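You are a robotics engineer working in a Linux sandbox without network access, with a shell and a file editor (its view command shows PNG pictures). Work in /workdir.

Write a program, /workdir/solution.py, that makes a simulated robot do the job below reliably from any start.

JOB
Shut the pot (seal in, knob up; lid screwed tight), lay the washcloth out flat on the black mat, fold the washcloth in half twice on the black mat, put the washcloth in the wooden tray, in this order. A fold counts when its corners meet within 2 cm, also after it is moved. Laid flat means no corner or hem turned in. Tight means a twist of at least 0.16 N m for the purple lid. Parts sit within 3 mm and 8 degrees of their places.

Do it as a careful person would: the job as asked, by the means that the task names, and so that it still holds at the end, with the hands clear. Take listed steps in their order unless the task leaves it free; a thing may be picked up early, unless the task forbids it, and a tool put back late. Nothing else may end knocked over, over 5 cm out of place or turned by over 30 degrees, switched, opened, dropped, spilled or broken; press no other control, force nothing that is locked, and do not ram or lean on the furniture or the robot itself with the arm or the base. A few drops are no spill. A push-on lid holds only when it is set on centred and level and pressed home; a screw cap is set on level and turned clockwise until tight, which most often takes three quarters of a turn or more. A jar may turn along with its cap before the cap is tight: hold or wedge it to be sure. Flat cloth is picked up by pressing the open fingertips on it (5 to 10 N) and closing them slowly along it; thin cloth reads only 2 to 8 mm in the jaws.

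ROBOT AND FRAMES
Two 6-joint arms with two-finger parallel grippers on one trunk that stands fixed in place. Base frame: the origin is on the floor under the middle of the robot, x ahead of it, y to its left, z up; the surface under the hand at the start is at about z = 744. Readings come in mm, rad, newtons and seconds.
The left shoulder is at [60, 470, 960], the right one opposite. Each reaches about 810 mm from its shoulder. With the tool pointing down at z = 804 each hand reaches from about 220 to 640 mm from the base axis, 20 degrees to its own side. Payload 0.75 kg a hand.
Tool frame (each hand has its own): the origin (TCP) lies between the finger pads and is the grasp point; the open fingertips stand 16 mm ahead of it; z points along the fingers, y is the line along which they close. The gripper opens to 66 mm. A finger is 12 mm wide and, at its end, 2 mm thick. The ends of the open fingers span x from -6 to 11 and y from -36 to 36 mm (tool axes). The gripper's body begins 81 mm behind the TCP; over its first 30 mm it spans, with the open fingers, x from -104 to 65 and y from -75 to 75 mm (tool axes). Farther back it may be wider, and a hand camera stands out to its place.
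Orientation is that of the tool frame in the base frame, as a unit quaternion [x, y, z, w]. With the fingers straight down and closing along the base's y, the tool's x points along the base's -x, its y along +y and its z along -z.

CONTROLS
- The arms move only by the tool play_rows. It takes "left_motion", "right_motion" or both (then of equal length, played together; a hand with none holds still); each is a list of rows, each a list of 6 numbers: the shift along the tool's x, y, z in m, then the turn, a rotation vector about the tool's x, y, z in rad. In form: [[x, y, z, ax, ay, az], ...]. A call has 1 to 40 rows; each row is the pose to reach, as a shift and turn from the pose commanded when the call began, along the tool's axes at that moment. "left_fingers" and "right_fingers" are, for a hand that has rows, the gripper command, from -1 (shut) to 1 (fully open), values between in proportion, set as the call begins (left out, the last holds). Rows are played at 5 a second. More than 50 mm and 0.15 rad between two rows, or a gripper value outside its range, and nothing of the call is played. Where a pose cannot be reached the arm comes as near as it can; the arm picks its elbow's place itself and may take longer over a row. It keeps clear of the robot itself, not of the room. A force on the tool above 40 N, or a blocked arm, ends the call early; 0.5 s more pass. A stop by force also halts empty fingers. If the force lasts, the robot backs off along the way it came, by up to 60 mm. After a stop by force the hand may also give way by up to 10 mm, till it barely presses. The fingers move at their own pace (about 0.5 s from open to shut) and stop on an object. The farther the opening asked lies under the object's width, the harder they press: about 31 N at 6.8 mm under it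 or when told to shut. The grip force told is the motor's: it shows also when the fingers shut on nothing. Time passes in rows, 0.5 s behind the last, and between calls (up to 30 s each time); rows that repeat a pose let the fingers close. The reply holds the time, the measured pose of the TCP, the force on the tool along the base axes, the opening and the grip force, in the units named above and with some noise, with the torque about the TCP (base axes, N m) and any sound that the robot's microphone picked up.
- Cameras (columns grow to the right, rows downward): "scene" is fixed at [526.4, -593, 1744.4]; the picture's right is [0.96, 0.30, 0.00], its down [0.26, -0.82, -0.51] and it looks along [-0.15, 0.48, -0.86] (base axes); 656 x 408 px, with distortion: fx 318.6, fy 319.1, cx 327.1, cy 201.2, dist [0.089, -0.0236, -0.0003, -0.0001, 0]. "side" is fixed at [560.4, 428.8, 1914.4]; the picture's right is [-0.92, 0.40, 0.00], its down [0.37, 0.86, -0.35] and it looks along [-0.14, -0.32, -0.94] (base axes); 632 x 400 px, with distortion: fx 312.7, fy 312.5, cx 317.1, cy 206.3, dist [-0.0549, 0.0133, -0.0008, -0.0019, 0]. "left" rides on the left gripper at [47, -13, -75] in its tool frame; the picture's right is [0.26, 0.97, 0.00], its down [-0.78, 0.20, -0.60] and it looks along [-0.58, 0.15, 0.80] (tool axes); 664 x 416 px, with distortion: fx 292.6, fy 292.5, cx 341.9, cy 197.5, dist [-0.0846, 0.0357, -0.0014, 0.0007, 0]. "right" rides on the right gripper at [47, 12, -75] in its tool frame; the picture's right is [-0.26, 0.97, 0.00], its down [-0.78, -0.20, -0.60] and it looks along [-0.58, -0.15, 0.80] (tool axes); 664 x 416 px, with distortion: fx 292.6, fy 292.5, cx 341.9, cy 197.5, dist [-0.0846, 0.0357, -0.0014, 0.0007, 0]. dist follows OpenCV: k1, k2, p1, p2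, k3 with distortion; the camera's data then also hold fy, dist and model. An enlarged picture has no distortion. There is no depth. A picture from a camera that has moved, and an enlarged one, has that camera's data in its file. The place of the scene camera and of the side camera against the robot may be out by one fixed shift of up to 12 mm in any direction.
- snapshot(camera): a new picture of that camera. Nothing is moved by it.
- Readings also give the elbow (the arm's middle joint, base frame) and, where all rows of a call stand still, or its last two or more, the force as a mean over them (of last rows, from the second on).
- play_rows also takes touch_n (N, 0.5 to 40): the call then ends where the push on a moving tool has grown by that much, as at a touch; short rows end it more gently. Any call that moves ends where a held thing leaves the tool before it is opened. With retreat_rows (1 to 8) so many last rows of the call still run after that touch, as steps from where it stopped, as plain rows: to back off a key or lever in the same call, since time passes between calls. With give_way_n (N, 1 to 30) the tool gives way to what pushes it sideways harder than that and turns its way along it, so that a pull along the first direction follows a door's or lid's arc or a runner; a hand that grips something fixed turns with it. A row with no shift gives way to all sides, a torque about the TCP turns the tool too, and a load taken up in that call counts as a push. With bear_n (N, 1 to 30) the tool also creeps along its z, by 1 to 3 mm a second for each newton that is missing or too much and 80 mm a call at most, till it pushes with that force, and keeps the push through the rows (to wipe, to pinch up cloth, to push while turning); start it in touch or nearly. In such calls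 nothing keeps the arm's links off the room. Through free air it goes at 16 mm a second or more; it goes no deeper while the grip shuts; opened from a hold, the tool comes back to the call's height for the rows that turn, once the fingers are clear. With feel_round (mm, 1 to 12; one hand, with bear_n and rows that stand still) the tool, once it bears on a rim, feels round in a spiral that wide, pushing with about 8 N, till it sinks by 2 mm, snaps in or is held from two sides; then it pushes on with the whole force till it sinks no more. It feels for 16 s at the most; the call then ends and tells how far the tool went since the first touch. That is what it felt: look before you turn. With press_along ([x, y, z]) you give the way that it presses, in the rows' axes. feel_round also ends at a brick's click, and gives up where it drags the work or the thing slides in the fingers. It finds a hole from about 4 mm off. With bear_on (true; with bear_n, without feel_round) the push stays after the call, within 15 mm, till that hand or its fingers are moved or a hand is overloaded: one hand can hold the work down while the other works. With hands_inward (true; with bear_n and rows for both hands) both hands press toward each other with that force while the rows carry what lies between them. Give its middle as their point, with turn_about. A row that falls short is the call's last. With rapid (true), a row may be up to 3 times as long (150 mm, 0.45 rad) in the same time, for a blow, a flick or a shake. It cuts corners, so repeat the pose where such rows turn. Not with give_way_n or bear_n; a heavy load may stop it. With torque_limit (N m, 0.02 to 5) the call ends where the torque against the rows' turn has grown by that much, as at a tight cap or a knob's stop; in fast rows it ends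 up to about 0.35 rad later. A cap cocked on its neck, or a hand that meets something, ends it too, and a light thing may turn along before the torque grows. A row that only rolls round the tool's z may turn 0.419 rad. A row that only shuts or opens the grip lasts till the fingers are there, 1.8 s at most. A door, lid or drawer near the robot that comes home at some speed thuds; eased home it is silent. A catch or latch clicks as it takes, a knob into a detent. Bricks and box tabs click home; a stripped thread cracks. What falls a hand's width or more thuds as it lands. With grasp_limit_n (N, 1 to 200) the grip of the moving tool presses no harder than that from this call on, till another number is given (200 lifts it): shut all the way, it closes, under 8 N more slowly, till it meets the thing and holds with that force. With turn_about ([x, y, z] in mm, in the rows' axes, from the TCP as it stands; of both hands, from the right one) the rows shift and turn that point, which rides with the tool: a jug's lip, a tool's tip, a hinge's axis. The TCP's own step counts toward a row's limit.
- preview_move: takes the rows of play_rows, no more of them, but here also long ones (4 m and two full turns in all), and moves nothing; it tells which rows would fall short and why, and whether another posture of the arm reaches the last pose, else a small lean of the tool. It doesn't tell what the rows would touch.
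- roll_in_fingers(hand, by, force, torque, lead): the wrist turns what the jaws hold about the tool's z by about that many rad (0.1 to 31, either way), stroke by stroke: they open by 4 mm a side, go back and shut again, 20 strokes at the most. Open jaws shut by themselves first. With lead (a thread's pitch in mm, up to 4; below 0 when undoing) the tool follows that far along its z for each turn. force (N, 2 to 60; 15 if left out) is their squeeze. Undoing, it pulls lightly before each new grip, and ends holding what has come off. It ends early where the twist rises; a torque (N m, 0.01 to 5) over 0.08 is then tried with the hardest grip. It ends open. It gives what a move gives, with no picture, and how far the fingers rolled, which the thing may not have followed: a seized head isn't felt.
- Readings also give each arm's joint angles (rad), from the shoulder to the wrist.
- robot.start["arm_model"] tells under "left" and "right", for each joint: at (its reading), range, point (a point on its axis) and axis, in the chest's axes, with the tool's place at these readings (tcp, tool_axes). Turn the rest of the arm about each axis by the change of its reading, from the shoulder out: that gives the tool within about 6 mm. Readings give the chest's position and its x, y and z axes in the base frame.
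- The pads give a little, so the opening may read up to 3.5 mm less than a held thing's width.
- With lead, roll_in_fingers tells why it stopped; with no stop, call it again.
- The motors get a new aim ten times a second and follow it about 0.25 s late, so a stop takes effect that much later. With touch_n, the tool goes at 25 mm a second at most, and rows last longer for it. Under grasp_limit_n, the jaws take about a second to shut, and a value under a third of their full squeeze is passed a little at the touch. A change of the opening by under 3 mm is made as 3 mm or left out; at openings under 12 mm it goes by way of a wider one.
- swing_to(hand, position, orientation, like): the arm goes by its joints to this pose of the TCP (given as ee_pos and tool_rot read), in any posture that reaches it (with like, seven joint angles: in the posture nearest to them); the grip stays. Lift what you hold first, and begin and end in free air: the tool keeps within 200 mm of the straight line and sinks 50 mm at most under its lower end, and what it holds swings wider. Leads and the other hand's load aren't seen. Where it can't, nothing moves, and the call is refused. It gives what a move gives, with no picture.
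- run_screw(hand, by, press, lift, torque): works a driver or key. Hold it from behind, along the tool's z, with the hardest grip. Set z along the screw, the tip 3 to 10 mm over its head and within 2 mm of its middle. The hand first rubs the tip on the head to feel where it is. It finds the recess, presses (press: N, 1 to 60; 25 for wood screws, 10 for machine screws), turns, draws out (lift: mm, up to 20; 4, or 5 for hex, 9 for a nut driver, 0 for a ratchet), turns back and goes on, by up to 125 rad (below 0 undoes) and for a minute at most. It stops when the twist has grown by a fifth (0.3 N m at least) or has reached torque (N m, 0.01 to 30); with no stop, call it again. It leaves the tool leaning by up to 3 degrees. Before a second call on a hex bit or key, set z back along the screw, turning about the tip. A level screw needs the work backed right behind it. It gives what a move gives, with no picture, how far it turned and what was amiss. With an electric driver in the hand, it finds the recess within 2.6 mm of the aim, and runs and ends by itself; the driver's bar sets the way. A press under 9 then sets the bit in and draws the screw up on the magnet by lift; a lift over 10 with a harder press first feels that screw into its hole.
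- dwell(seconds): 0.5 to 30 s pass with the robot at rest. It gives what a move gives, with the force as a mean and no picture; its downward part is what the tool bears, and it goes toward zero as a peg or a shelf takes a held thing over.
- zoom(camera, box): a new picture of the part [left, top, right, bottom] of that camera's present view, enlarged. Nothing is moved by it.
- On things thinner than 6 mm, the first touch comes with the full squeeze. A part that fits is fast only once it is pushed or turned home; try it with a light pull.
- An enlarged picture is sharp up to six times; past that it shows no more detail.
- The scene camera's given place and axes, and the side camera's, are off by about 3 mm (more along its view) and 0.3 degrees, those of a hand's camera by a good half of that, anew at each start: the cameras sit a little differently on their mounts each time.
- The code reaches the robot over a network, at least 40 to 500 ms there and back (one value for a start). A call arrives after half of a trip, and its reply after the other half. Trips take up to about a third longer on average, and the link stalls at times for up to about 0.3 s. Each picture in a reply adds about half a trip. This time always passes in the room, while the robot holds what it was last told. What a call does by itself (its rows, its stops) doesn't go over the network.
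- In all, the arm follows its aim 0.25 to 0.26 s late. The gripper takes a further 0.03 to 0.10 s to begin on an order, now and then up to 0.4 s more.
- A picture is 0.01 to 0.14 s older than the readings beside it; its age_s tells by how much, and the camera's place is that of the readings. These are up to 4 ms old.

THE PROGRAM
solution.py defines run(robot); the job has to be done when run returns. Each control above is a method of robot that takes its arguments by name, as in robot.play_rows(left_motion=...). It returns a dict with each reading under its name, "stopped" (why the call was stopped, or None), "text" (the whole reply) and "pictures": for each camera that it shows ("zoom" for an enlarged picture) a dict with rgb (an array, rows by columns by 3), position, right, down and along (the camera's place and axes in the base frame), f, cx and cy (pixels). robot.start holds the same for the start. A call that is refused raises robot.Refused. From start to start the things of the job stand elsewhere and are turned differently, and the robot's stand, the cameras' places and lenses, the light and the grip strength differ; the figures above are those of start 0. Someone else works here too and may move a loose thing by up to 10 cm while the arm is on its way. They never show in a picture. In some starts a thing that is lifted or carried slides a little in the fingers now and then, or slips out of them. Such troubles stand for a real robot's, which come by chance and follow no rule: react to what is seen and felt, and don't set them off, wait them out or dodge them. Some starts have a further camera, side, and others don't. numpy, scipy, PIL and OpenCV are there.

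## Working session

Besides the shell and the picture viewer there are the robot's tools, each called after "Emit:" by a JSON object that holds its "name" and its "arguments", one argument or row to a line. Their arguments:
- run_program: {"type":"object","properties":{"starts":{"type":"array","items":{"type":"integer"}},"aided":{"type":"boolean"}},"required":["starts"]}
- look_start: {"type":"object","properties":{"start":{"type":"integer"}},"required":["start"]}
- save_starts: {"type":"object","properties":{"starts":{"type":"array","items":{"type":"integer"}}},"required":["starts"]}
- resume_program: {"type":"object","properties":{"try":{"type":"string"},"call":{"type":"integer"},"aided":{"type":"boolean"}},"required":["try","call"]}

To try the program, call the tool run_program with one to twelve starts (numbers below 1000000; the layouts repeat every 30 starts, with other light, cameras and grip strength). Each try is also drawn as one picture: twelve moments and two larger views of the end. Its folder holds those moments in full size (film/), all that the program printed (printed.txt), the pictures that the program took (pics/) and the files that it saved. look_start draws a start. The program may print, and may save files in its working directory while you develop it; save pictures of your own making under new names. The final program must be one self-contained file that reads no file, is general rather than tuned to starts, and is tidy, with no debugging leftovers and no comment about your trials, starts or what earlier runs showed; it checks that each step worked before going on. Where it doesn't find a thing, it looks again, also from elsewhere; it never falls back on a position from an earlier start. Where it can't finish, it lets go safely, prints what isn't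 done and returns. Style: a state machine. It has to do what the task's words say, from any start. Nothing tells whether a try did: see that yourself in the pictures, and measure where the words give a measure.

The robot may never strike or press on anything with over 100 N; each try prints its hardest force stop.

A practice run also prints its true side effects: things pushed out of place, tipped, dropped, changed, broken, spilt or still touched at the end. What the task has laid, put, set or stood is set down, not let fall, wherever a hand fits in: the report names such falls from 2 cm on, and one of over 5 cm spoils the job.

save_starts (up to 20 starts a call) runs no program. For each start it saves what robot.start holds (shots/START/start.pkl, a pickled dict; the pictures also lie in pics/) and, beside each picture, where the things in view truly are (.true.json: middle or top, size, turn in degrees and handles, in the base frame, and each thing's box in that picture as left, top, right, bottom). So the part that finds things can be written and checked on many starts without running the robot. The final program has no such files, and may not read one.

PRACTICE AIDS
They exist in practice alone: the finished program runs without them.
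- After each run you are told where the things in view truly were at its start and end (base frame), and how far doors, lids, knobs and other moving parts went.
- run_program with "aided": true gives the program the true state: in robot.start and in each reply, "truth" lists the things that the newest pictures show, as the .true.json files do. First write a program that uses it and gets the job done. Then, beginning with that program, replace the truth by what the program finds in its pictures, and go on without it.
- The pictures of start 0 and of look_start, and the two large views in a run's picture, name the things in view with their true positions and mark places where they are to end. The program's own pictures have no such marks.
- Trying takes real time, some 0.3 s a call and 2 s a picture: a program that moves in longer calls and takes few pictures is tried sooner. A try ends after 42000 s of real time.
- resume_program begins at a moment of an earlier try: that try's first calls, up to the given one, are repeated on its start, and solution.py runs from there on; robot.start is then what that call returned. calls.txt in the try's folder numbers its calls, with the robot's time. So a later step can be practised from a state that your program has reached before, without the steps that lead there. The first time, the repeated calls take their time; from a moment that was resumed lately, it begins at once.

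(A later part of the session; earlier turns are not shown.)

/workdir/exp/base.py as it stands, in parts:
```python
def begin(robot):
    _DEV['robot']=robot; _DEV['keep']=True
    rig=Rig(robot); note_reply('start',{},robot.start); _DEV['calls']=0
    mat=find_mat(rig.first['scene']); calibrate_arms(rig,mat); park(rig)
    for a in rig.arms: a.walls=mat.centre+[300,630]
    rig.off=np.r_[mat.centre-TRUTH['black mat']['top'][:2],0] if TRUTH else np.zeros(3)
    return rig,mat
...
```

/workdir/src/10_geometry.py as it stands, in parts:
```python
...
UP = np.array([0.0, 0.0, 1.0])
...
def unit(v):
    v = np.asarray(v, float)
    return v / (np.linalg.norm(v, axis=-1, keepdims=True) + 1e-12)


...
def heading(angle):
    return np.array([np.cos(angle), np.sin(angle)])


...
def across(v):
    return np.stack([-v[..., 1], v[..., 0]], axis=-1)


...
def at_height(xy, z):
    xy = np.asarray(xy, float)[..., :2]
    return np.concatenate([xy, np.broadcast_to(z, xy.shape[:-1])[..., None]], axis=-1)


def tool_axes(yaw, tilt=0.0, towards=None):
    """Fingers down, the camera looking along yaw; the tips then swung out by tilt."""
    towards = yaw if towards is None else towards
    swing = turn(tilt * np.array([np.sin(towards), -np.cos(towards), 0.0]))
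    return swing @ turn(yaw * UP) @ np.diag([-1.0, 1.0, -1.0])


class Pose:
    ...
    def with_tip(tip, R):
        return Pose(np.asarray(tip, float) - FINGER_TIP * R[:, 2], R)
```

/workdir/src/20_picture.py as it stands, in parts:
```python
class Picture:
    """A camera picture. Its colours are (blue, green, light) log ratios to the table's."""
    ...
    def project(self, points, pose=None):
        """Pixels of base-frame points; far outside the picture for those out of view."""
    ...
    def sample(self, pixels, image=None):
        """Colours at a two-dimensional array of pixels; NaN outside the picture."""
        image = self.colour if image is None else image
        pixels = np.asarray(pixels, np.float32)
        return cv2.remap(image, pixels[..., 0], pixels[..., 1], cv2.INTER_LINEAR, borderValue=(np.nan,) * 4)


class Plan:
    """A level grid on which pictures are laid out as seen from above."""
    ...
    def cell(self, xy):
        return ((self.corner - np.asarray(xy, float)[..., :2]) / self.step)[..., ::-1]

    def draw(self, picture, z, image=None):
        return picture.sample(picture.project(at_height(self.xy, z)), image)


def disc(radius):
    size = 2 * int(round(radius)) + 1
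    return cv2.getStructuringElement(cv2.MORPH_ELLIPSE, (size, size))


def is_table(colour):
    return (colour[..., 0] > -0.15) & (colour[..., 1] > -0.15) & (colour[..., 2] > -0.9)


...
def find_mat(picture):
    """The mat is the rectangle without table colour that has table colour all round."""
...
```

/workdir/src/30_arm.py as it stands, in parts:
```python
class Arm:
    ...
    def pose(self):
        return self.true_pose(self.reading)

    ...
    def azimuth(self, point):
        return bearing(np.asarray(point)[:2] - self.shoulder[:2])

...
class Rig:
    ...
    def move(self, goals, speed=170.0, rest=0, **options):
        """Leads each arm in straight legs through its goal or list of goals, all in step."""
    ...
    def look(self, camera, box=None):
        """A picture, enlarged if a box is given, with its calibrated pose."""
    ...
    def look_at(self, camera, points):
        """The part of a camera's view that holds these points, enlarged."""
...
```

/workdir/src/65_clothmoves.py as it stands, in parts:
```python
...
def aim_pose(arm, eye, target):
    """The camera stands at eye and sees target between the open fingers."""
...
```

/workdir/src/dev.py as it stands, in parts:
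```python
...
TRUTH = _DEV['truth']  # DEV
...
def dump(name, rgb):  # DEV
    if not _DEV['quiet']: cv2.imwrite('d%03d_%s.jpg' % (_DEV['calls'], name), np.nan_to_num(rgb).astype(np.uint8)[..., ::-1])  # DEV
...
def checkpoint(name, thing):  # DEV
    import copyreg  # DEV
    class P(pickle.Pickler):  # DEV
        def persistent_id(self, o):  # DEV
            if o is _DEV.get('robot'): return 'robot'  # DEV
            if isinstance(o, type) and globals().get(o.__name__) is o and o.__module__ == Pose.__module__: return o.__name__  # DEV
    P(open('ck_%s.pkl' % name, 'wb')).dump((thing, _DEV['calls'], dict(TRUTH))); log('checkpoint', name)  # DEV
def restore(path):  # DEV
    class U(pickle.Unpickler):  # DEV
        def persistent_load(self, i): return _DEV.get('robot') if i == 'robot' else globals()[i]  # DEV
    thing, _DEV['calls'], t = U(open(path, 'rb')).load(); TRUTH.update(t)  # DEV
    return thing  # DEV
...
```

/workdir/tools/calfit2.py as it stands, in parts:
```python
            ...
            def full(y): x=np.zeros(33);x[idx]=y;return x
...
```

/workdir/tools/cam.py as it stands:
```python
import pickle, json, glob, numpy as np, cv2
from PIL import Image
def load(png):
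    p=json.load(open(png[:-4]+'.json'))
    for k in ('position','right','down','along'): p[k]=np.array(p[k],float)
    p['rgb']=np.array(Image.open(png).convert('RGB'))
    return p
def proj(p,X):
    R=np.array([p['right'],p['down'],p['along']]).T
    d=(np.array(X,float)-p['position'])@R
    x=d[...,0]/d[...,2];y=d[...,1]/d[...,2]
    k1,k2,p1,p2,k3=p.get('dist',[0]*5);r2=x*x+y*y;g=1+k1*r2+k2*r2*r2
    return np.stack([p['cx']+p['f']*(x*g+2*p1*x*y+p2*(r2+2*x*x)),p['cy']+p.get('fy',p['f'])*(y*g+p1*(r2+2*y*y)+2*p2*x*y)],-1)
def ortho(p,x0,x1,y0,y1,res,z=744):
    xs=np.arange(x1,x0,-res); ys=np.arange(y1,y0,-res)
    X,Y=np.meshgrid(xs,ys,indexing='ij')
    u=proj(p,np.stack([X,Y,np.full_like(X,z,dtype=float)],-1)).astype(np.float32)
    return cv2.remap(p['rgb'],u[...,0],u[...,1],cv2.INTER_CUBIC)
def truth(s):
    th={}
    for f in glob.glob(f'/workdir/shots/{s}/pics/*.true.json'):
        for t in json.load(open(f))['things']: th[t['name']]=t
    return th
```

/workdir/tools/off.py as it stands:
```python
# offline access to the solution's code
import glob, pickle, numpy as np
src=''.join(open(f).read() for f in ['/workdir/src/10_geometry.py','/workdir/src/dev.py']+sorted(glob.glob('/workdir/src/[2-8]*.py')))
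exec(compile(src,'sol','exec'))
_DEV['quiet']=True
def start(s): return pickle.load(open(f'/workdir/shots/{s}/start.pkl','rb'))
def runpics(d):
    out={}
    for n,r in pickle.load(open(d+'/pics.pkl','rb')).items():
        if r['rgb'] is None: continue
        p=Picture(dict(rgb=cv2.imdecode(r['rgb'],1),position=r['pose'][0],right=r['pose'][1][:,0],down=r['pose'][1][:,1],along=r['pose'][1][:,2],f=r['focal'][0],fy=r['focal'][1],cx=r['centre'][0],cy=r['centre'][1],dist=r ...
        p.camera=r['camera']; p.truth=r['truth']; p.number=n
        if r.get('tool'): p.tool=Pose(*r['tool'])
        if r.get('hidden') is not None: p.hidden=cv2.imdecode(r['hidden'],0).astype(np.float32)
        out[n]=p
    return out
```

View /workdir/start0/pics/000_left.png

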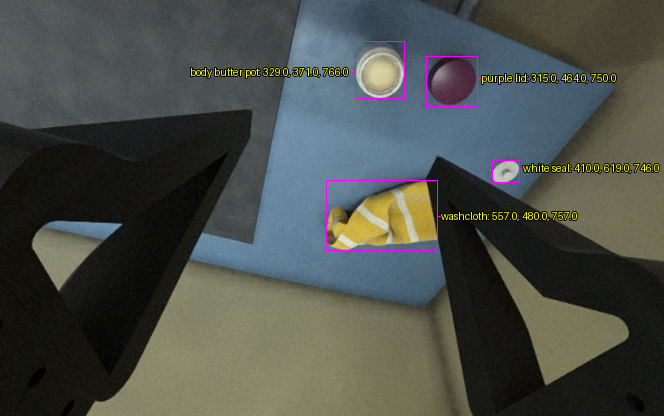

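View /workdir/start0/pics/000_scene.png

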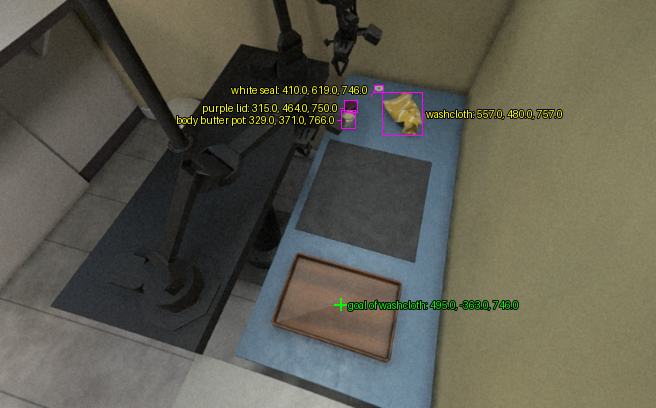

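```bash
cd /workdir && cat > /tmp/a.py <<'E'
import sys; sys.path.insert(0,'tools')
from cam import *
for s in range(30):
    t=truth(s); g=lambda n: np.array(t[n].get('centre',t[n].get('top'))[:2]) if n in t else np.full(2,np.nan)
    P,S,Ld,M,C=[g(n) for n in('body butter pot','white seal','purple lid','black mat','washcloth')]
    r=lambda p,y=470: np.hypot(p[0]-60,p[1]-y)
    print(s,'mat',M,'pot',P,'%3.0f R%4.0f'%(r(P),r(P,-470)),'seal',S,'%3.0f'%r(S),'lid',Ld,'%3.0f'%r(Ld),'cloth',C,'d ps %3.0f pl %3.0f sl %3.0f'%(np.linalg.norm(P-S),np.linalg.norm(P-Ld),np.linalg.norm(S-Ld)), t['body butter pot']['size'],t.get('white seal',{}).get('size'),t['purple lid']['size'])
E
python3 /tmp/a.py | sed 's/\.0//g; s/\. / /g; s/\.\]/]/g'
```

```text
0 mat [490  50] pot [329 371] 287 R 883 seal [410 619] 380 lid [315 464] 255 cloth [557 480] d ps 261 pl  94 sl 182 [54, 54, 52] [41, 41, 12] [55, 55, 21]
1 mat [540   0] pot [445 289] 425 R 851 seal [361 307] 342 lid [412 507] 354 cloth [627 368] d ps  86 pl 220 sl 206 [54, 54, 52] [41, 41, 12] [55, 55, 21]
2 mat [490  50] pot [317 628] 302 R1128 seal [350 352] 313 lid [325 471] 265 cloth [563 427] d ps 278 pl 157 sl 122 [54, 54, 52] [41, 41, 12] [55, 55, 21]
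3 mat [590   0] pot [446 355] 403 R 911 seal [415 537] 361 lid [506 480] 446 cloth [615 383] d ps 185 pl 139 sl 107 [54, 54, 52] [41, 41, 12] [55, 55, 21]
4 mat [540   0] pot [427 305] 402 R 858 seal [426 435] 368 lid [394 519] 338 cloth [620 347] d ps 130 pl 217 sl  90 [54, 54, 52] [41, 41, 12] [55, 55, 21]
5 mat [590  50] pot [383 323] 355 R 856 seal [490 378] 440 lid [498 569] 449 cloth [660 394] d ps 120 pl 272 sl 191 [54, 54, 52] [41, 41, 12] [55, 55, 21]
6 mat [490   0] pot [339 287] 334 R 807 seal [325 370] 283 lid [331 462] 271 cloth [572 396] d ps  84 pl 175 sl  92 [54, 54, 52] [41, 41, 12] [55, 55, 21]
7 mat [540   0] pot [422 301] 400 R 852 seal [413 432] 355 lid [326 456] 266 cloth [626 393] d ps 131 pl 182 sl  90 [54, 54, 52] [41, 41, 12] [55, 55, 21]
8 mat [440   0] pot [383 267] 381 R 805 seal [280 385] 236 lid [347 530] 293 cloth [474 392] d ps 157 pl 265 sl 160 [54, 54, 52] [41, 41, 12] [55, 55, 21]
9 mat [490  50] pot [306 319] 289 R 826 seal [394 351] 355 lid [368 487] 308 cloth [550 413] d ps  94 pl 179 sl 138 [54, 54, 52] [41, 41, 12] [55, 55, 21]
10 mat [540   0] pot [437 291] 417 R 849 seal [360 431] 303 lid [353 353] 315 cloth [593 368] d ps 160 pl 104 sl  78 [54, 54, 52] [41, 41, 12] [55, 55, 21]
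11 mat [440   0] pot [298 301] 292 R 807 seal [233 428] 178 lid [333 467] 273 cloth [534 377] d ps 143 pl 170 sl 107 [54, 54, 52] [41, 41, 12] [55, 55, 21]
12 mat [540   0] pot [391 278] 383 R 818 seal [386 436] 328 lid [470 508] 412 cloth [575 326] d ps 158 pl 243 sl 111 [54, 54, 52] [41, 41, 12] [55, 55, 21]
13 mat [490  50] pot [354 429] 297 R 946 seal [268 482] 208 lid [355 527] 300 cloth [579 408] d ps 101 pl  98 sl  98 [54, 54, 52] [41, 41, 12] [55, 55, 21]
14 mat [490  50] pot [339 327] 314 R 844 seal [357 444] 298 lid [335 545] 285 cloth [546 432] d ps 118 pl 218 sl 103 [54, 54, 52] [41, 41, 12] [55, 55, 21]
15 mat [490  50] pot [352 399] 301 R 917 seal [276 403] 226 lid [342 508] 285 cloth [564 402] d ps  76 pl 109 sl 124 [54, 54, 52] [41, 41, 12] [55, 55, 21]
16 mat [540   0] pot [360 265] 363 R 794 seal [435 355] 392 lid [430 463] 370 cloth [623 392] d ps 117 pl 210 sl 108 [54, 54, 52] [41, 41, 12] [55, 55, 21]
17 mat [540   0] pot [381 340] 346 R 871 seal [367 270] 366 lid [412 439] 353 cloth [634 390] d ps  71 pl 104 sl 175 [54, 54, 52] [41, 41, 12] [55, 55, 21]
18 mat [490  50] pot [393 372] 347 R 905 seal [311 407] 259 lid [384 592] 346 cloth [586 395] d ps  89 pl 220 sl 199 [54, 54, 52] [41, 41, 12] [55, 55, 21]
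19 mat [490   0] pot [336 286] 332 R 805 seal [451 560] 401 lid [317 384] 271 cloth [551 314] d ps 297 pl 100 sl 221 [54, 54, 52] [41, 41, 12] [55, 55, 21]
20 mat [490  50] pot [353 337] 322 R 859 seal [324 585] 288 lid [375 496] 316 cloth [572 397] d ps 250 pl 161 sl 103 [54, 54, 52] [41, 41, 12] [55, 55, 21]
21 mat [490   0] pot [404 276] 395 R 821 seal [300 306] 291 lid [401 503] 343 cloth [569 361] d ps 108 pl 227 sl 221 [54, 54, 52] [41, 41, 12] [55, 55, 21]
22 mat [490   0] pot [357 288] 348 R 814 seal [347 376] 302 lid [338 474] 278 cloth [580 389] d ps  89 pl 187 sl  98 [54, 54, 52] [41, 41, 12] [55, 55, 21]
23 mat [440 100] pot [316 413] 262 R 919 seal [238 442] 180 lid [277 526] 224 cloth [508 464] d ps  83 pl 120 sl  93 [54, 54, 52] [41, 41, 12] [55, 55, 21]
24 mat [490 100] pot [332 393] 283 R 905 seal [302 480] 242 lid [416 602] 380 cloth [567 470] d ps  92 pl 225 sl 167 [54, 54, 52] [41, 41, 12] [55, 55, 21]
25 mat [540   0] pot [305 290] 304 R 799 seal [452 281] 435 lid [493 537] 438 cloth [597 357] d ps 147 pl 310 sl 259 [54, 54, 52] [41, 41, 12] [55, 55, 21]
26 mat [540   0] pot [359 287] 351 R 814 seal [375 390] 325 lid [484 545] 431 cloth [629 344] d ps 104 pl 287 sl 189 [54, 54, 52] [41, 41, 12] [55, 55, 21]
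27 mat [540   0] pot [392 283] 381 R 823 seal [422 377] 374 lid [389 484] 329 cloth [613 379] d ps  99 pl 201 sl 112 [54, 54, 52] [41, 41, 12] [55, 55, 21]
28 mat [490  50] pot [378 364] 335 R 893 seal [335 501] 277 lid [431 571] 385 cloth [556 422] d ps 144 pl 214 sl 119 [54, 54, 52] [41, 41, 12] [55, 55, 21]
29 mat [490   0] pot [348 278] 346 R 802 seal [407 524] 351 lid [315 374] 272 cloth [579 399] d ps 253 pl 102 sl 176 [54, 54, 52] [41, 41, 12] [55, 55, 21]
```

```bash
cd /workdir && cat > exp/p1.py <<'E'
def main(robot):
    rig,mat=begin(robot); L,R=rig.arms
    for name in ('white seal','purple lid','body butter pot'):
        c=np.array(TRUTH[name]['centre'])+rig.off; az=L.azimuth(c); top=c+UP*TRUTH[name]['size'][2]/2
        box=np.array([c+[x*34,y*34,z*TRUTH[name]['size'][2]/2] for x in(-1,1) for y in(-1,1) for z in(-1,1)])
        ims=[]
        for P in (Pose.with_tip(top+[0,0,130],tool_axes(az)),Pose.with_tip(top+[0,0,60],tool_axes(az)),Pose.with_tip(top+[0,0,15],tool_axes(az)),Pose.with_tip(top+[0,0,60],tool_axes(az)),aim_pose(L,c+at_height(-110*heading(az),130.),c)):
            rig.move({L:P},speed=150,rest=2)
            ims.append(rig.look_at('left',box).rgb)
        ims.append(rig.look('left').rgb[:415])
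        dump(name.split()[-1],np.vstack([np.hstack(ims[:3]),np.hstack(ims[3:])]))
        rig.move({L:Pose.with_tip(top+[0,0,130],tool_axes(az))})
    checkpoint('cal',(rig,mat))
E
./mk exp/base.py exp/p1.py
```

```text
(no output)
```

Emit:
{"name": "run_program", "arguments": {
  "starts": [0,3,11],
  "aided": true
}}

```text
start 0: the program ran to its end; ended at 64 s after 55 calls; force stops 0; side effects: none; picture: runs/028_start0/film.png
truly, at the start (base frame, mm): body butter pot middle [329.0, 371.0, 766.0], turned -95.0 degrees; white seal middle [410.0, 619.0, 746.0], turned 43.0 degrees; purple lid middle [315.0, 464.0, 750.0], turned -130.0 degrees; washcloth middle [557.0, 480.0, 757.0], its own corners [[566.0, 472.0, 741.0], [602.0, 387.0, 741.0], [498.0, 544.0, 741.0], [534.0, 624.0, 746.0]], 30% lying open; black mat top [490.0, 50.0, 744.0], turned -90.0 degrees; cloth tray top [495.0, -363.0, 746.0], turned -90.0 degrees
truly, at the end (base frame, mm): body butter pot middle [329.0, 371.0, 766.0], turned -95.0 degrees; white seal middle [410.0, 619.0, 746.0], turned 43.0 degrees; purple lid middle [315.0, 464.0, 750.0], turned -130.0 degrees; washcloth middle [557.0, 480.0, 757.0], its own corners [[566.0, 472.0, 741.0], [602.0, 387.0, 741.0], [498.0, 544.0, 741.0], [534.0, 624.0, 746.0]], 30% lying open; black mat top [490.0, 50.0, 744.0], turned -90.0 degrees; cloth tray top [495.0, -363.0, 746.0], turned -90.0 degrees; wooden tray middle [495.0, -363.0, 754.0], turned -90.0 degrees

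start 3: the program ran to its end; ended at 53 s after 55 calls; force stops 0; side effects: none; picture: runs/028_start3/film.png
truly, at the start (base frame, mm): body butter pot middle [446.0, 355.0, 766.0], turned 69.0 degrees; white seal middle [415.0, 537.0, 746.0], turned -52.0 degrees; purple lid middle [506.0, 480.0, 751.0], turned 1.0 degrees; washcloth middle [615.0, 383.0, 757.0], its own corners [[627.0, 353.0, 745.0], [673.0, 286.0, 741.0], [544.0, 415.0, 745.0], [616.0, 527.0, 743.0]], 33% lying open; black mat top [590.0, 0.0, 744.0], turned -90.0 degrees; cloth tray top [541.0, -382.0, 746.0], turned -90.0 degrees
truly, at the end (base frame, mm): body butter pot middle [446.0, 355.0, 766.0], turned 69.0 degrees; white seal middle [415.0, 537.0, 746.0], turned -52.0 degrees; purple lid middle [506.0, 480.0, 751.0], turned 1.0 degrees; washcloth middle [615.0, 383.0, 757.0], its own corners [[627.0, 353.0, 745.0], [673.0, 286.0, 741.0], [544.0, 415.0, 745.0], [616.0, 527.0, 743.0]], 33% lying open; black mat top [590.0, 0.0, 744.0], turned -90.0 degrees; cloth tray top [541.0, -382.0, 746.0], turned -90.0 degrees; wooden tray middle [541.0, -382.0, 754.0], turned -90.0 degrees

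start 11: the program ran to its end; ended at 69 s after 55 calls; force stops 0; side effects: none; picture: runs/028_start11/film.png
truly, at the start (base frame, mm): body butter pot middle [298.0, 301.0, 766.0], turned -161.0 degrees; white seal middle [233.0, 428.0, 746.0], turned 97.0 degrees; purple lid middle [333.0, 467.0, 750.0], turned -138.0 degrees; washcloth middle [534.0, 377.0, 756.0], its own corners [[569.0, 379.0, 746.0], [573.0, 287.0, 741.0], [475.0, 414.0, 741.0], [500.0, 529.0, 744.0]], 29% lying open; black mat top [440.0, 0.0, 744.0], turned -90.0 degrees; cloth tray top [498.0, -369.0, 746.0], turned -84.0 degrees
truly, at the end (base frame, mm): body butter pot middle [298.0, 301.0, 766.0], turned -161.0 degrees; white seal middle [233.0, 428.0, 746.0], turned 97.0 degrees; purple lid middle [333.0, 467.0, 750.0], turned -138.0 degrees; washcloth middle [534.0, 377.0, 756.0], its own corners [[569.0, 379.0, 746.0], [573.0, 287.0, 741.0], [475.0, 414.0, 741.0], [500.0, 529.0, 744.0]], 29% lying open; black mat top [440.0, 0.0, 744.0], turned -90.0 degrees; cloth tray top [498.0, -369.0, 746.0], turned -84.0 degrees; wooden tray middle [498.0, -369.0, 754.0], turned -84.0 degrees
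```

```bash
cd /workdir && ls runs/028_start0; ./lg 028_start0 028_start3; python3 - <<'E'
from PIL import Image
import glob
fs=sorted(glob.glob('/workdir/runs/028_start0/d0*_*.jpg'))
ims=[Image.open(f) for f in fs]; ims=[i.resize((i.width*3//4,i.height*3//4),Image.LANCZOS) for i in ims]
M=Image.new('RGB',(ims[0].width,sum(i.height for i in ims)));y=0
for i in ims: M.paste(i,(0,y)); y+=i.height
M.save('/workdir/viz/a.png'); print(M.size)
E
```

```text
calls.txt
ck_cal.pkl
d030_seal.jpg
d042_lid.jpg
d054_pot.jpg
film
film.png
log.txt
pics
pics.pkl
printed.txt
solution.py
== 028_start0
[18 20s] calibrate left 595 595 0.18 [ 0.5  0.5 -1.1 -0.  -1.3 -3.2 -0.2 -0.  -0. ] [-26.9  -2.   -2.5   2.7   1.7] [-0.1 -0.3 -0. ] [ 2.5 -1.  -0.1]
[18 20s] calibrate right 609 609 0.16 [ 1.3  0.2 -0.6 -2.  -3.2 -0.7 -0.2  0.  -0.1] [-20.6  -7.5  -3.3   3.3   0.6] [-0.1 -0.2 -0. ] [0.8 1.3 0.9]
[55 64s] real seconds 59.23
== 028_start3
[18 17s] calibrate left 601 601 0.17 [ 0.9  0.2 -0.5 -2.7 -1.7 -2.3 -0.3 -0.2 -0.2] [-13.   11.5  -6.2   3.9  -0.3] [ 0.2 -0.2 -0. ] [-0.3  1.2  1.5]
[18 17s] calibrate right 617 617 0.16 [-0.7  0.3 -0.1  2.8 -1.  -6.7 -0.1 -0.2 -0.1] [-8.   0.1  2.8  2.9  1.8] [-0.1 -0.3 -0.1] [2.8 1.6 0.1]
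[55 53s] real seconds 54.51
(1494, 1866)
```

View /workdir/viz/a.png

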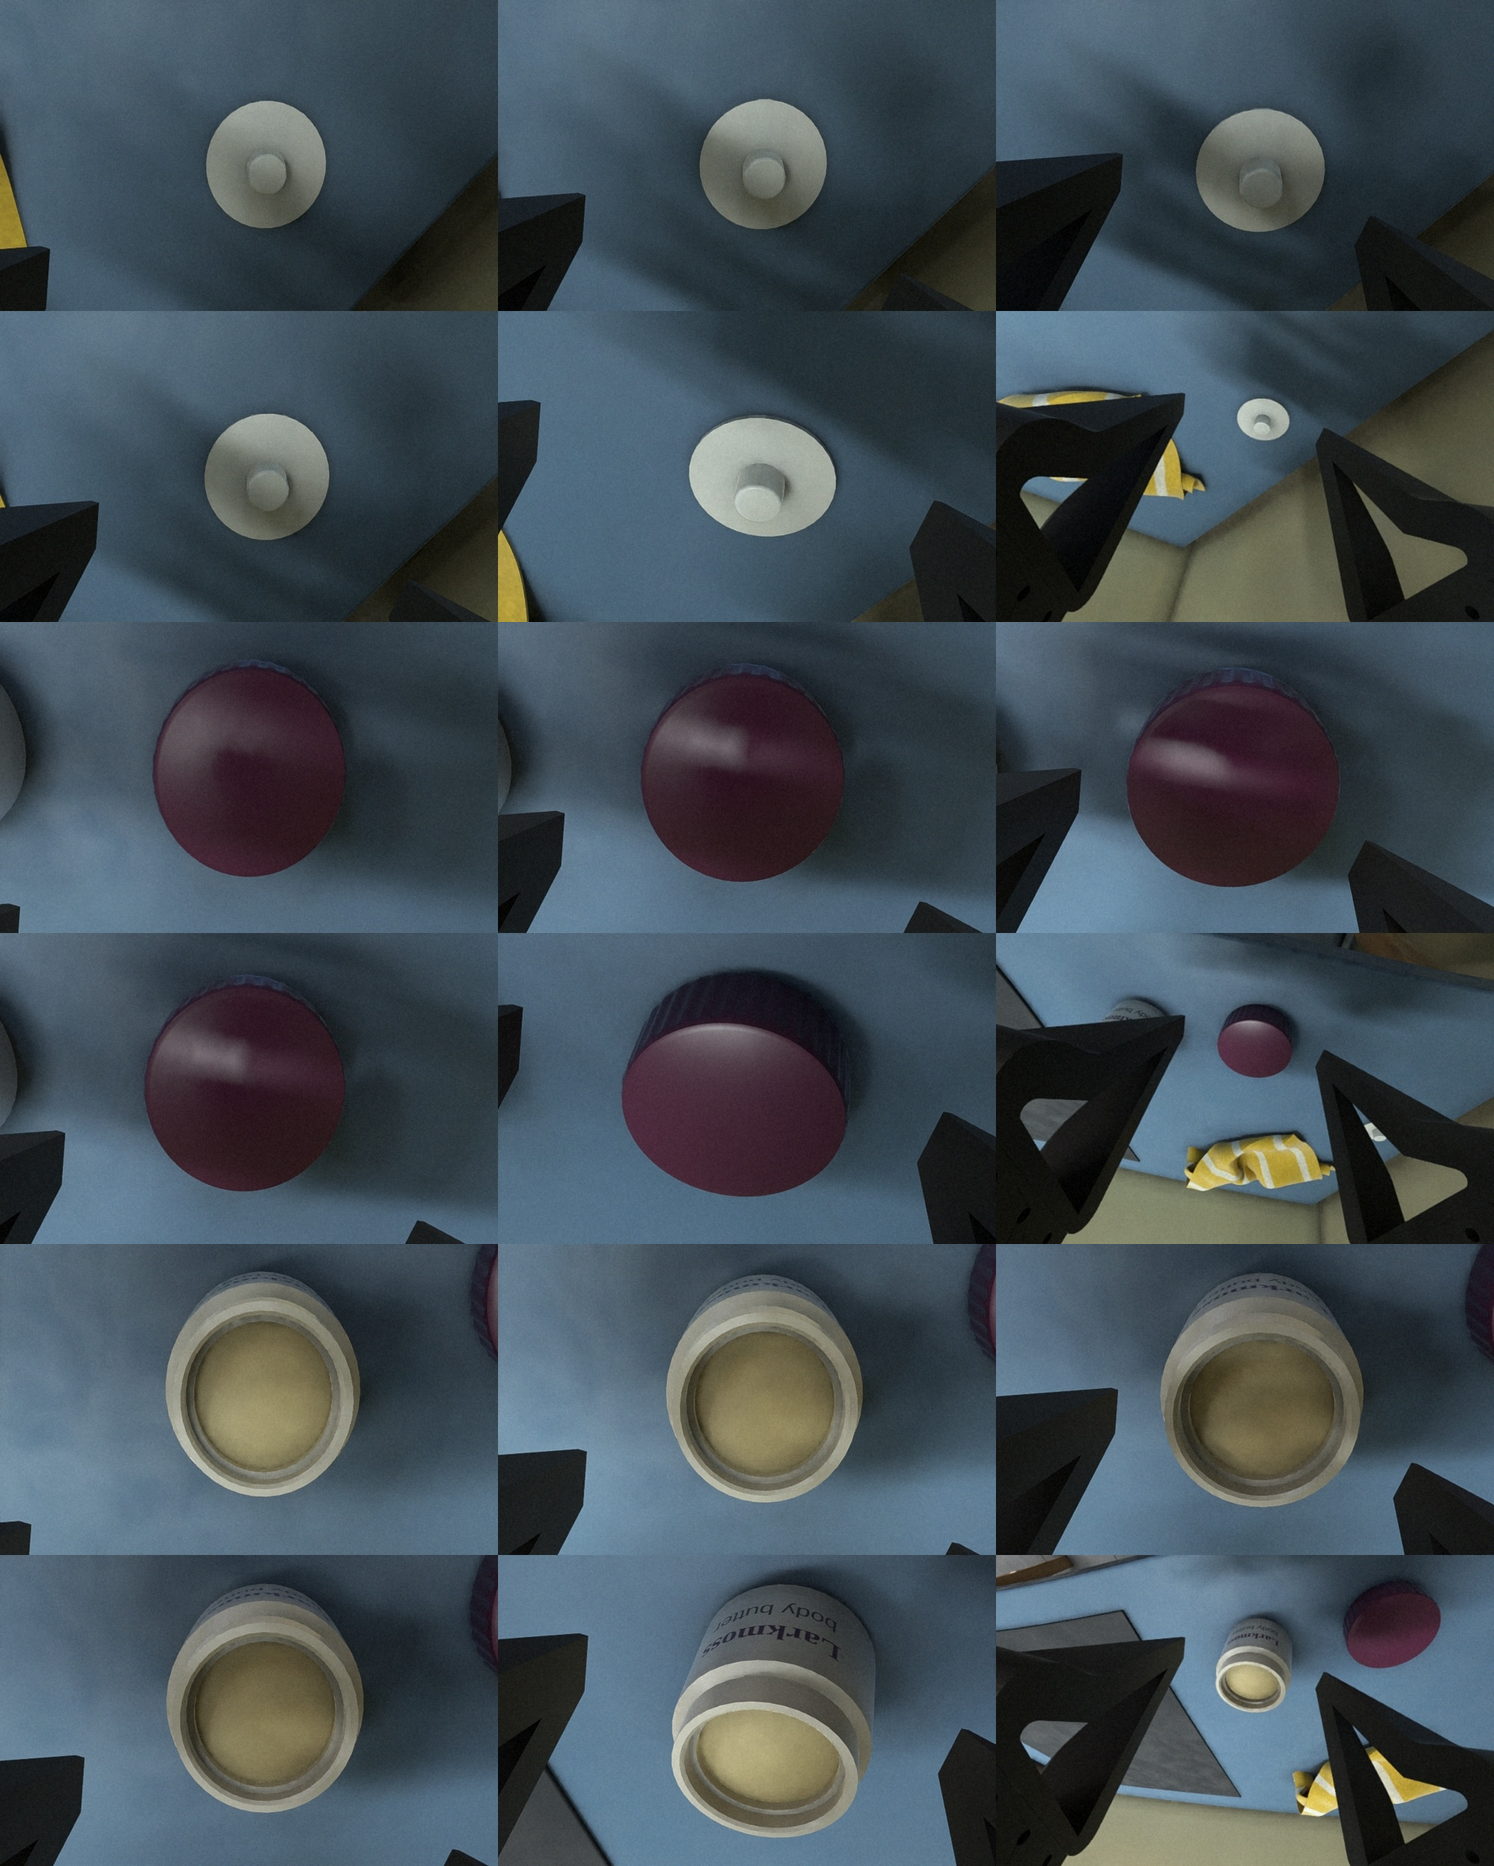

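```bash
cd /workdir && cat > /tmp/a.py <<'E'
import sys; sys.path.insert(0,'tools')
from off import *
import os
d='runs/028_start0'; P=runpics(d); print(sorted(P))
mat=find_mat(Picture(start(0)['pictures']['scene']))
def polar(p,c,z,rs,n=180):
    a=np.linspace(0,2*np.pi,n,endpoint=False)
    pts=at_height(c+rs[None,:,None]*np.stack([np.cos(a),np.sin(a)],1)[:,None],z)
    return p.sample(p.project(pts))
def fitc(p,c,z,r,w=2.5,sign=0):
    c=np.array(c,float)
    for w in (w,1.2,.8):
        rs=np.arange(r-w-.4,r+w+.4,.1); L=polar(p,c,z,rs)
        L=cv2.GaussianBlur(L,(0,0),1)
        g=L[:,4:]-L[:,:-4]; g=np.linalg.norm(g,axis=2) if not sign else sign*g[...,2]
        rr=rs[2:-2][np.argmax(g,1)]; a=np.linspace(0,2*np.pi,180,endpoint=False); A=np.c_[np.cos(a),np.sin(a),np.ones(180)]
        x=least_squares(lambda x:A@x-rr,[0,0,r],loss='cauchy',f_scale=.15).x
        c=c+x[:2]; r=x[2]
    return c,r,np.median(np.abs(A@x-rr))
np.set_printoptions(precision=2)
for s in (0,3,11):
  P=runpics('runs/028_start%d'%s)
  for name,ns,circ in (('white seal',(20,22,24,26,28),[(742,20.5,0),(752,6,0)]),('purple lid',(32,34,36,38,40),[(761,27,0)]),('body butter pot',(44,46,48,50,52),[(792,21,1),(792,24,-1)])):
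    ns=[n for n in sorted(P) if ns[0]-1<=n<=ns[-1]+1][:5]
    t=P[ns[0]].truth; m=t['black mat']['top']; 
    rig,mat=restore('runs/028_start%d/ck_cal.pkl'%s); c0=np.array(t[name]['centre'][:2])+rig.off[:2]
    for z,r,sg in circ:
        print(s,name,z,' | '.join('%s r%.2f e%.2f'%(c-c0,r_,e) for c,r_,e in [fitc(P[n],c0,z,r,3.5,sg) for n in ns]))
P=runpics('runs/028_start0'); rig,mat=restore('runs/028_start0/ck_cal.pkl'); ims=[]
ns=sorted(P); c0=np.array([329,371])+rig.off[:2]
for n in (ns[-4],ns[-2]):
    for z in (792,784,780):
        pl=Plan(c0,36,.15); im=np.nan_to_num(pl.draw(P[n],z,P[n].rgb.astype(np.float32))).astype(np.uint8).copy()
        c=fitc(P[n],c0,792,21,3.5,1)[0]
        for r in (18,21,24,27): cv2.circle(im,tuple(pl.cell(c).round().astype(int).tolist()),int(r/.15),(255,0,0),1)
        ims.append(im)
cv2.imwrite('viz/a.png',np.vstack([np.hstack(ims[:3]),np.hstack(ims[3:])])[...,::-1])
E
python3 /tmp/a.py
```

```text
[2, 3, 5, 6, 8, 9, 11, 12, 14, 15, 17, 18, 21, 23, 25, 27, 29, 30, 33, 35, 37, 39, 41, 42, 45, 47, 49, 51, 53, 54]
0 white seal 742 [-1.9   1.86] r17.70 e0.31 | [-0.41 -0.89] r16.57 e0.48 | [1.14 1.31] r20.38 e0.47 | [0.1  0.79] r20.56 e0.45 | [-2.4   2.69] r18.24 e0.39
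0 white seal 752 [-0.02  1.58] r4.89 e0.43 | [ 0.89 -0.93] r4.36 e0.36 | [-2.2  0.7] r4.90 e0.40 | [0.69 0.45] r5.18 e0.43 | [ 0.34 -0.5 ] r7.31 e0.44
0 purple lid 761 [-4.67  1.92] r27.27 e0.08 | [-4.95  1.71] r27.12 e0.10 | [-3.42  1.06] r25.55 e0.32 | [-4.76  1.63] r27.09 e0.10 | [-4.79  1.63] r26.88 e0.02
0 body butter pot 792 [-2.85  0.28] r20.85 e0.23 | [-3.98  1.29] r20.90 e0.05 | [-4.63  0.86] r21.23 e0.16 | [-4.11  1.38] r20.89 e0.05 | [-0.73  0.47] r18.85 e0.38
0 body butter pot 792 [-3.75  1.21] r24.22 e0.03 | [-3.65  1.25] r24.20 e0.01 | [-3.78  1.2 ] r24.16 e0.01 | [-3.82  1.33] r24.23 e0.01 | [-4.04  1.21] r24.16 e0.09
3 white seal 742 [-1.77  1.22] r20.63 e0.00 | [-1.06  1.7 ] r20.67 e0.00 | [-0.88  1.82] r20.72 e0.01 | [-1.18  1.53] r20.62 e0.01 | [-1.24  1.17] r20.63 e0.02
3 white seal 752 [-2.08  1.15] r6.11 e0.09 | [-1.2   1.58] r6.47 e0.09 | [-1.1   1.72] r6.41 e0.08 | [-1.34  1.42] r6.44 e0.01 | [-1.83  1.01] r6.21 e0.01
3 purple lid 761 [-1.08  0.94] r27.52 e0.10 | [-0.81  1.05] r27.55 e0.11 | [-0.19  1.11] r27.67 e0.20 | [-0.71  0.99] r27.54 e0.13 | [-0.52  1.08] r27.53 e0.22
3 body butter pot 792 [-2.38  0.63] r21.49 e0.12 | [-2.21  1.07] r20.99 e0.01 | [-1.89  1.33] r21.01 e0.01 | [-2.25  0.93] r20.98 e0.02 | [-3.25  1.21] r20.92 e0.01
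3 body butter pot 792 [-2.54  1.25] r24.54 e0.18 | [-2.36  0.88] r24.71 e0.21 | [-2.09  1.45] r25.02 e0.21 | [-2.45  0.65] r24.77 e0.25 | [-2.15  0.93] r24.36 e0.01
11 white seal 742 [-2.63  4.11] r20.62 e0.00 | [-2.72  3.49] r20.61 e0.00 | [-2.99  3.32] r20.52 e0.01 | [-2.81  3.54] r20.60 e0.00 | [-2.57  3.39] r20.62 e0.00
11 white seal 752 [-2.89  4.06] r6.13 e0.05 | [-2.92  3.37] r6.15 e0.08 | [-1.23  1.97] r4.18 e0.28 | [0.02 2.44] r3.72 e0.27 | [-2.81  3.28] r6.20 e0.02
11 purple lid 761 [-2.37  4.73] r27.29 e0.01 | [-2.22  4.2 ] r27.12 e0.10 | [-2.85  4.11] r26.77 e0.07 | [-2.43  4.24] r27.04 e0.08 | [-2.57  3.99] r26.84 e0.01
11 body butter pot 792 [-0.64  1.04] r20.82 e0.29 | [-2.14  2.12] r21.42 e0.11 | [-1.98  1.99] r20.80 e0.01 | [-2.21  1.96] r21.41 e0.14 | [-2.16  1.88] r20.94 e0.01
11 body butter pot 792 [-0.99  2.38] r24.26 e0.01 | [-1.46  2.1 ] r24.37 e0.09 | [-1.57  1.81] r24.18 e0.01 | [-1.39  1.93] r24.26 e0.05 | [-1.26  1.3 ] r24.36 e0.01
```

View /workdir/viz/a.png

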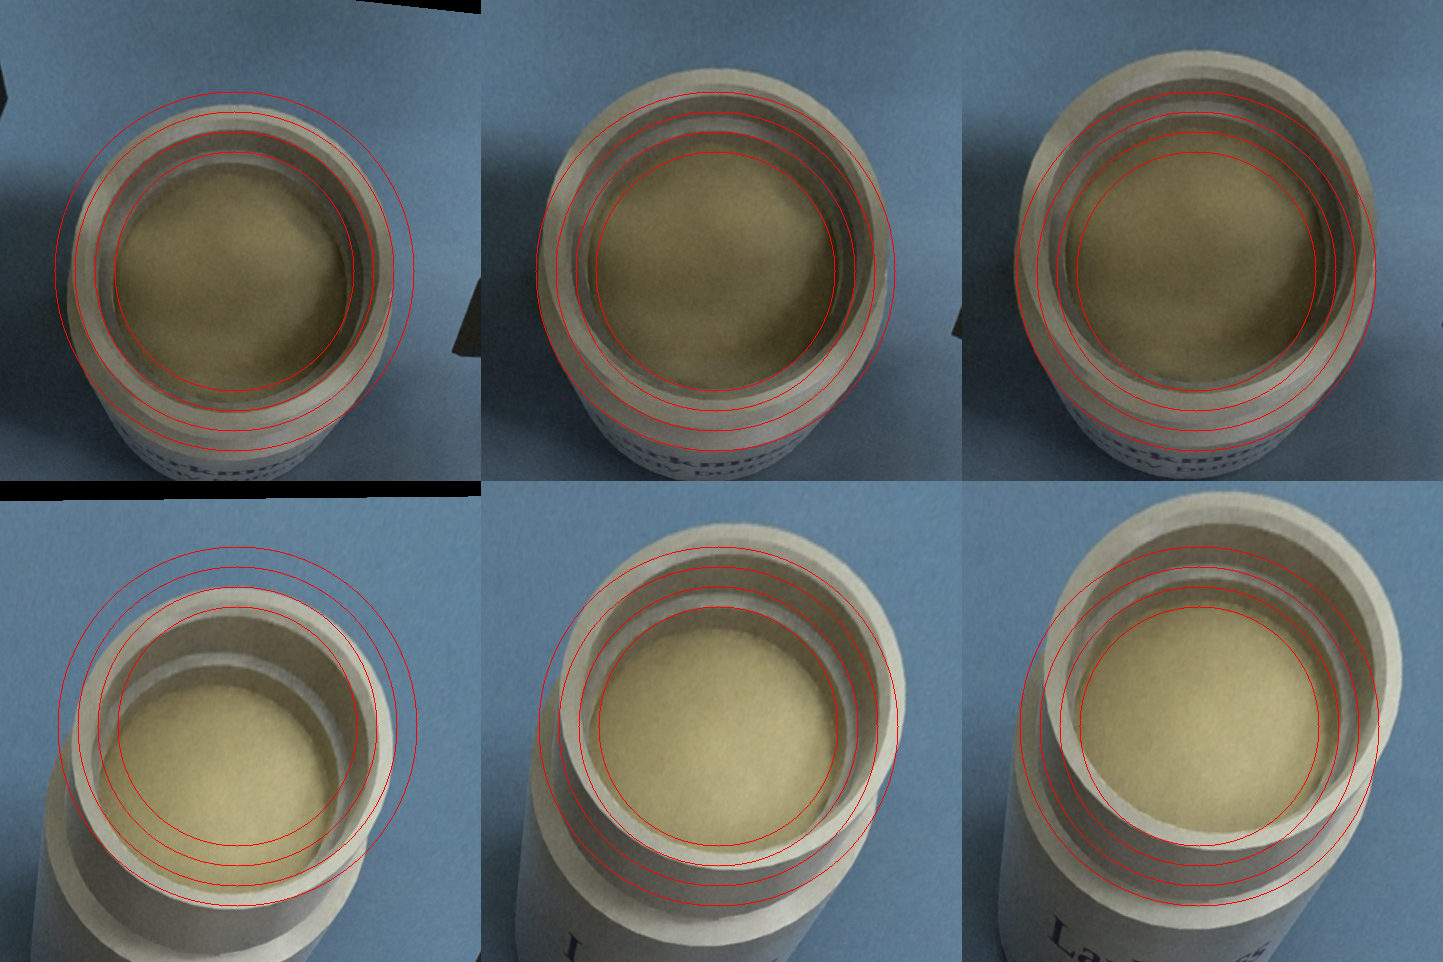

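```bash
cd /workdir
cat > /tmp/a.py <<'E'
import sys; sys.path.insert(0,'tools')
from off import *
s=start(0); print(s['arm_model']['left']['range'], s['arm_model']['left']['at'])
P=runpics('runs/028_start0')
ims=[P[30].rgb,P[42].rgb,Picture(s['pictures']['left']).rgb,cv2.resize(Picture(s['pictures']['side']).rgb,(664,416))]
ims=[np.clip((i/255.)**.6*255,0,255).astype(np.uint8) for i in ims]
cv2.imwrite('viz/a.png',np.vstack([np.hstack(ims[:2]),np.hstack(ims[2:])])[...,::-1])
E
python3 /tmp/a.py
```

```text
[[-3.05433, 3.05433], [-1.81514, 1.22173], [0.0, 0.0], [0.03491, 3.10669], [-3.05433, 3.05433], [-1.8326, 2.19911], [-3.05433, 3.05433]] [0.5215, -0.23213, 0.0, 1.86837, -0.0014, 1.51826, 0.51801]
```

View /workdir/viz/a.png

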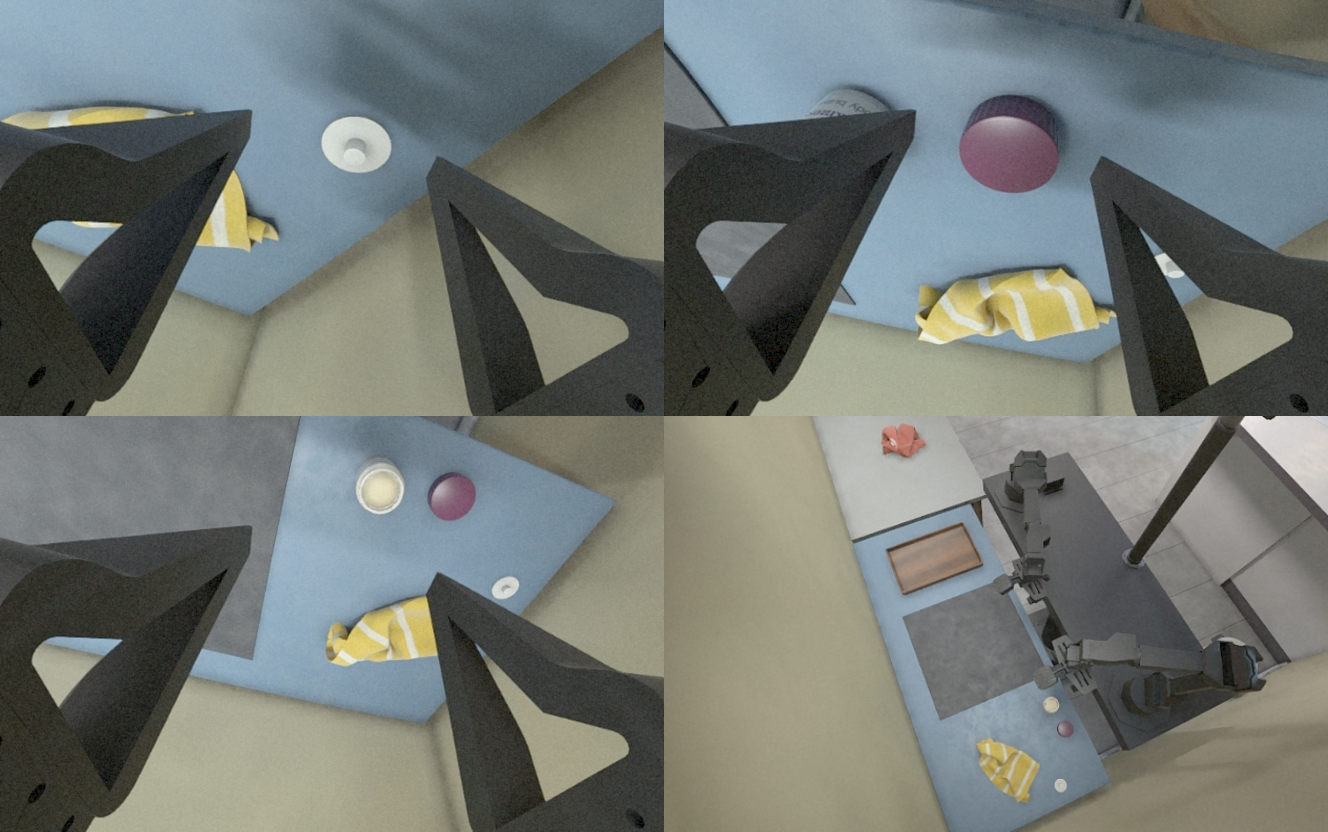

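```bash
cd /workdir && cat > /tmp/a.py <<'E'
import sys; sys.path.insert(0,'tools')
from off import *
s=start(0)
P=runpics('runs/028_start0'); rig,mat=restore('runs/028_start0/ck_cal.pkl'); print(mat.centre)
# score a vertical line at (x,y) by darkness relative to its sides in all pictures that see it
pics=[P[n] for n in (2,3,5,6,8,9,11,12,14,15,17,18,30,42,54)]+[rig.first['scene']]
for p in pics:
    X=np.array([mat.centre[0]+300,mat.centre[1]+630]); d=unit(X-p.pose.p[:2]); n=across(d)
    offs=np.arange(-60,61,1.); zs=np.arange(770,1000,4.)
    px=p.project(at_height(X+offs[None,:,None]*n+0*zs[:,None,None],zs[:,None]+0*offs))
    c=p.sample(px)[...,2]; ok=np.isfinite(c).all(1)&(np.nanmin(c,1)>-1.1)
    if ok.sum()<5: continue
    m=c[ok].mean(0); k=np.argmin(m[8:-8]-(m[:-16]+m[16:])/2)+8
    print(getattr(p,'number','scene'),p.pose.p.round(),'n',n.round(2).tolist(),'offset',offs[k],ok.sum(),round(float(m[k]-(m[k-8]+m[k+8])/2),3))
# table edges
for n in (30,42,54):
    pl=Plan(mat.centre+[0,400],[350,300],1); t=is_table(pl.draw(P[n],740)); q=pl.xy[cv2.morphologyEx(t.astype(np.uint8),cv2.MORPH_OPEN,disc(3))>0]; print(np.percentile(q,99.9,axis=0)-mat.centre)
E
python3 /tmp/a.py 2>&1 | grep -v Warn
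```

```text
  c=p.sample(px)[...,2]; ok=np.isfinite(c).all(1)&(np.nanmin(c,1)>-1.1)
[479.9  49.2]
12 [ 358. -160.  931.] n [-0.89, 0.45] offset -52.0 29 -0.011
30 [298. 574. 877.] n [-0.21, 0.98] offset 24.0 24 -0.241
42 [194. 466. 880.] n [-0.34, 0.94] offset 21.0 13 -0.192
scene [ 526. -593. 1744.] n [-0.98, 0.2] offset 3.0 58 -0.088
[303. 635.]
[307. 632.]
[301. 633.]
```

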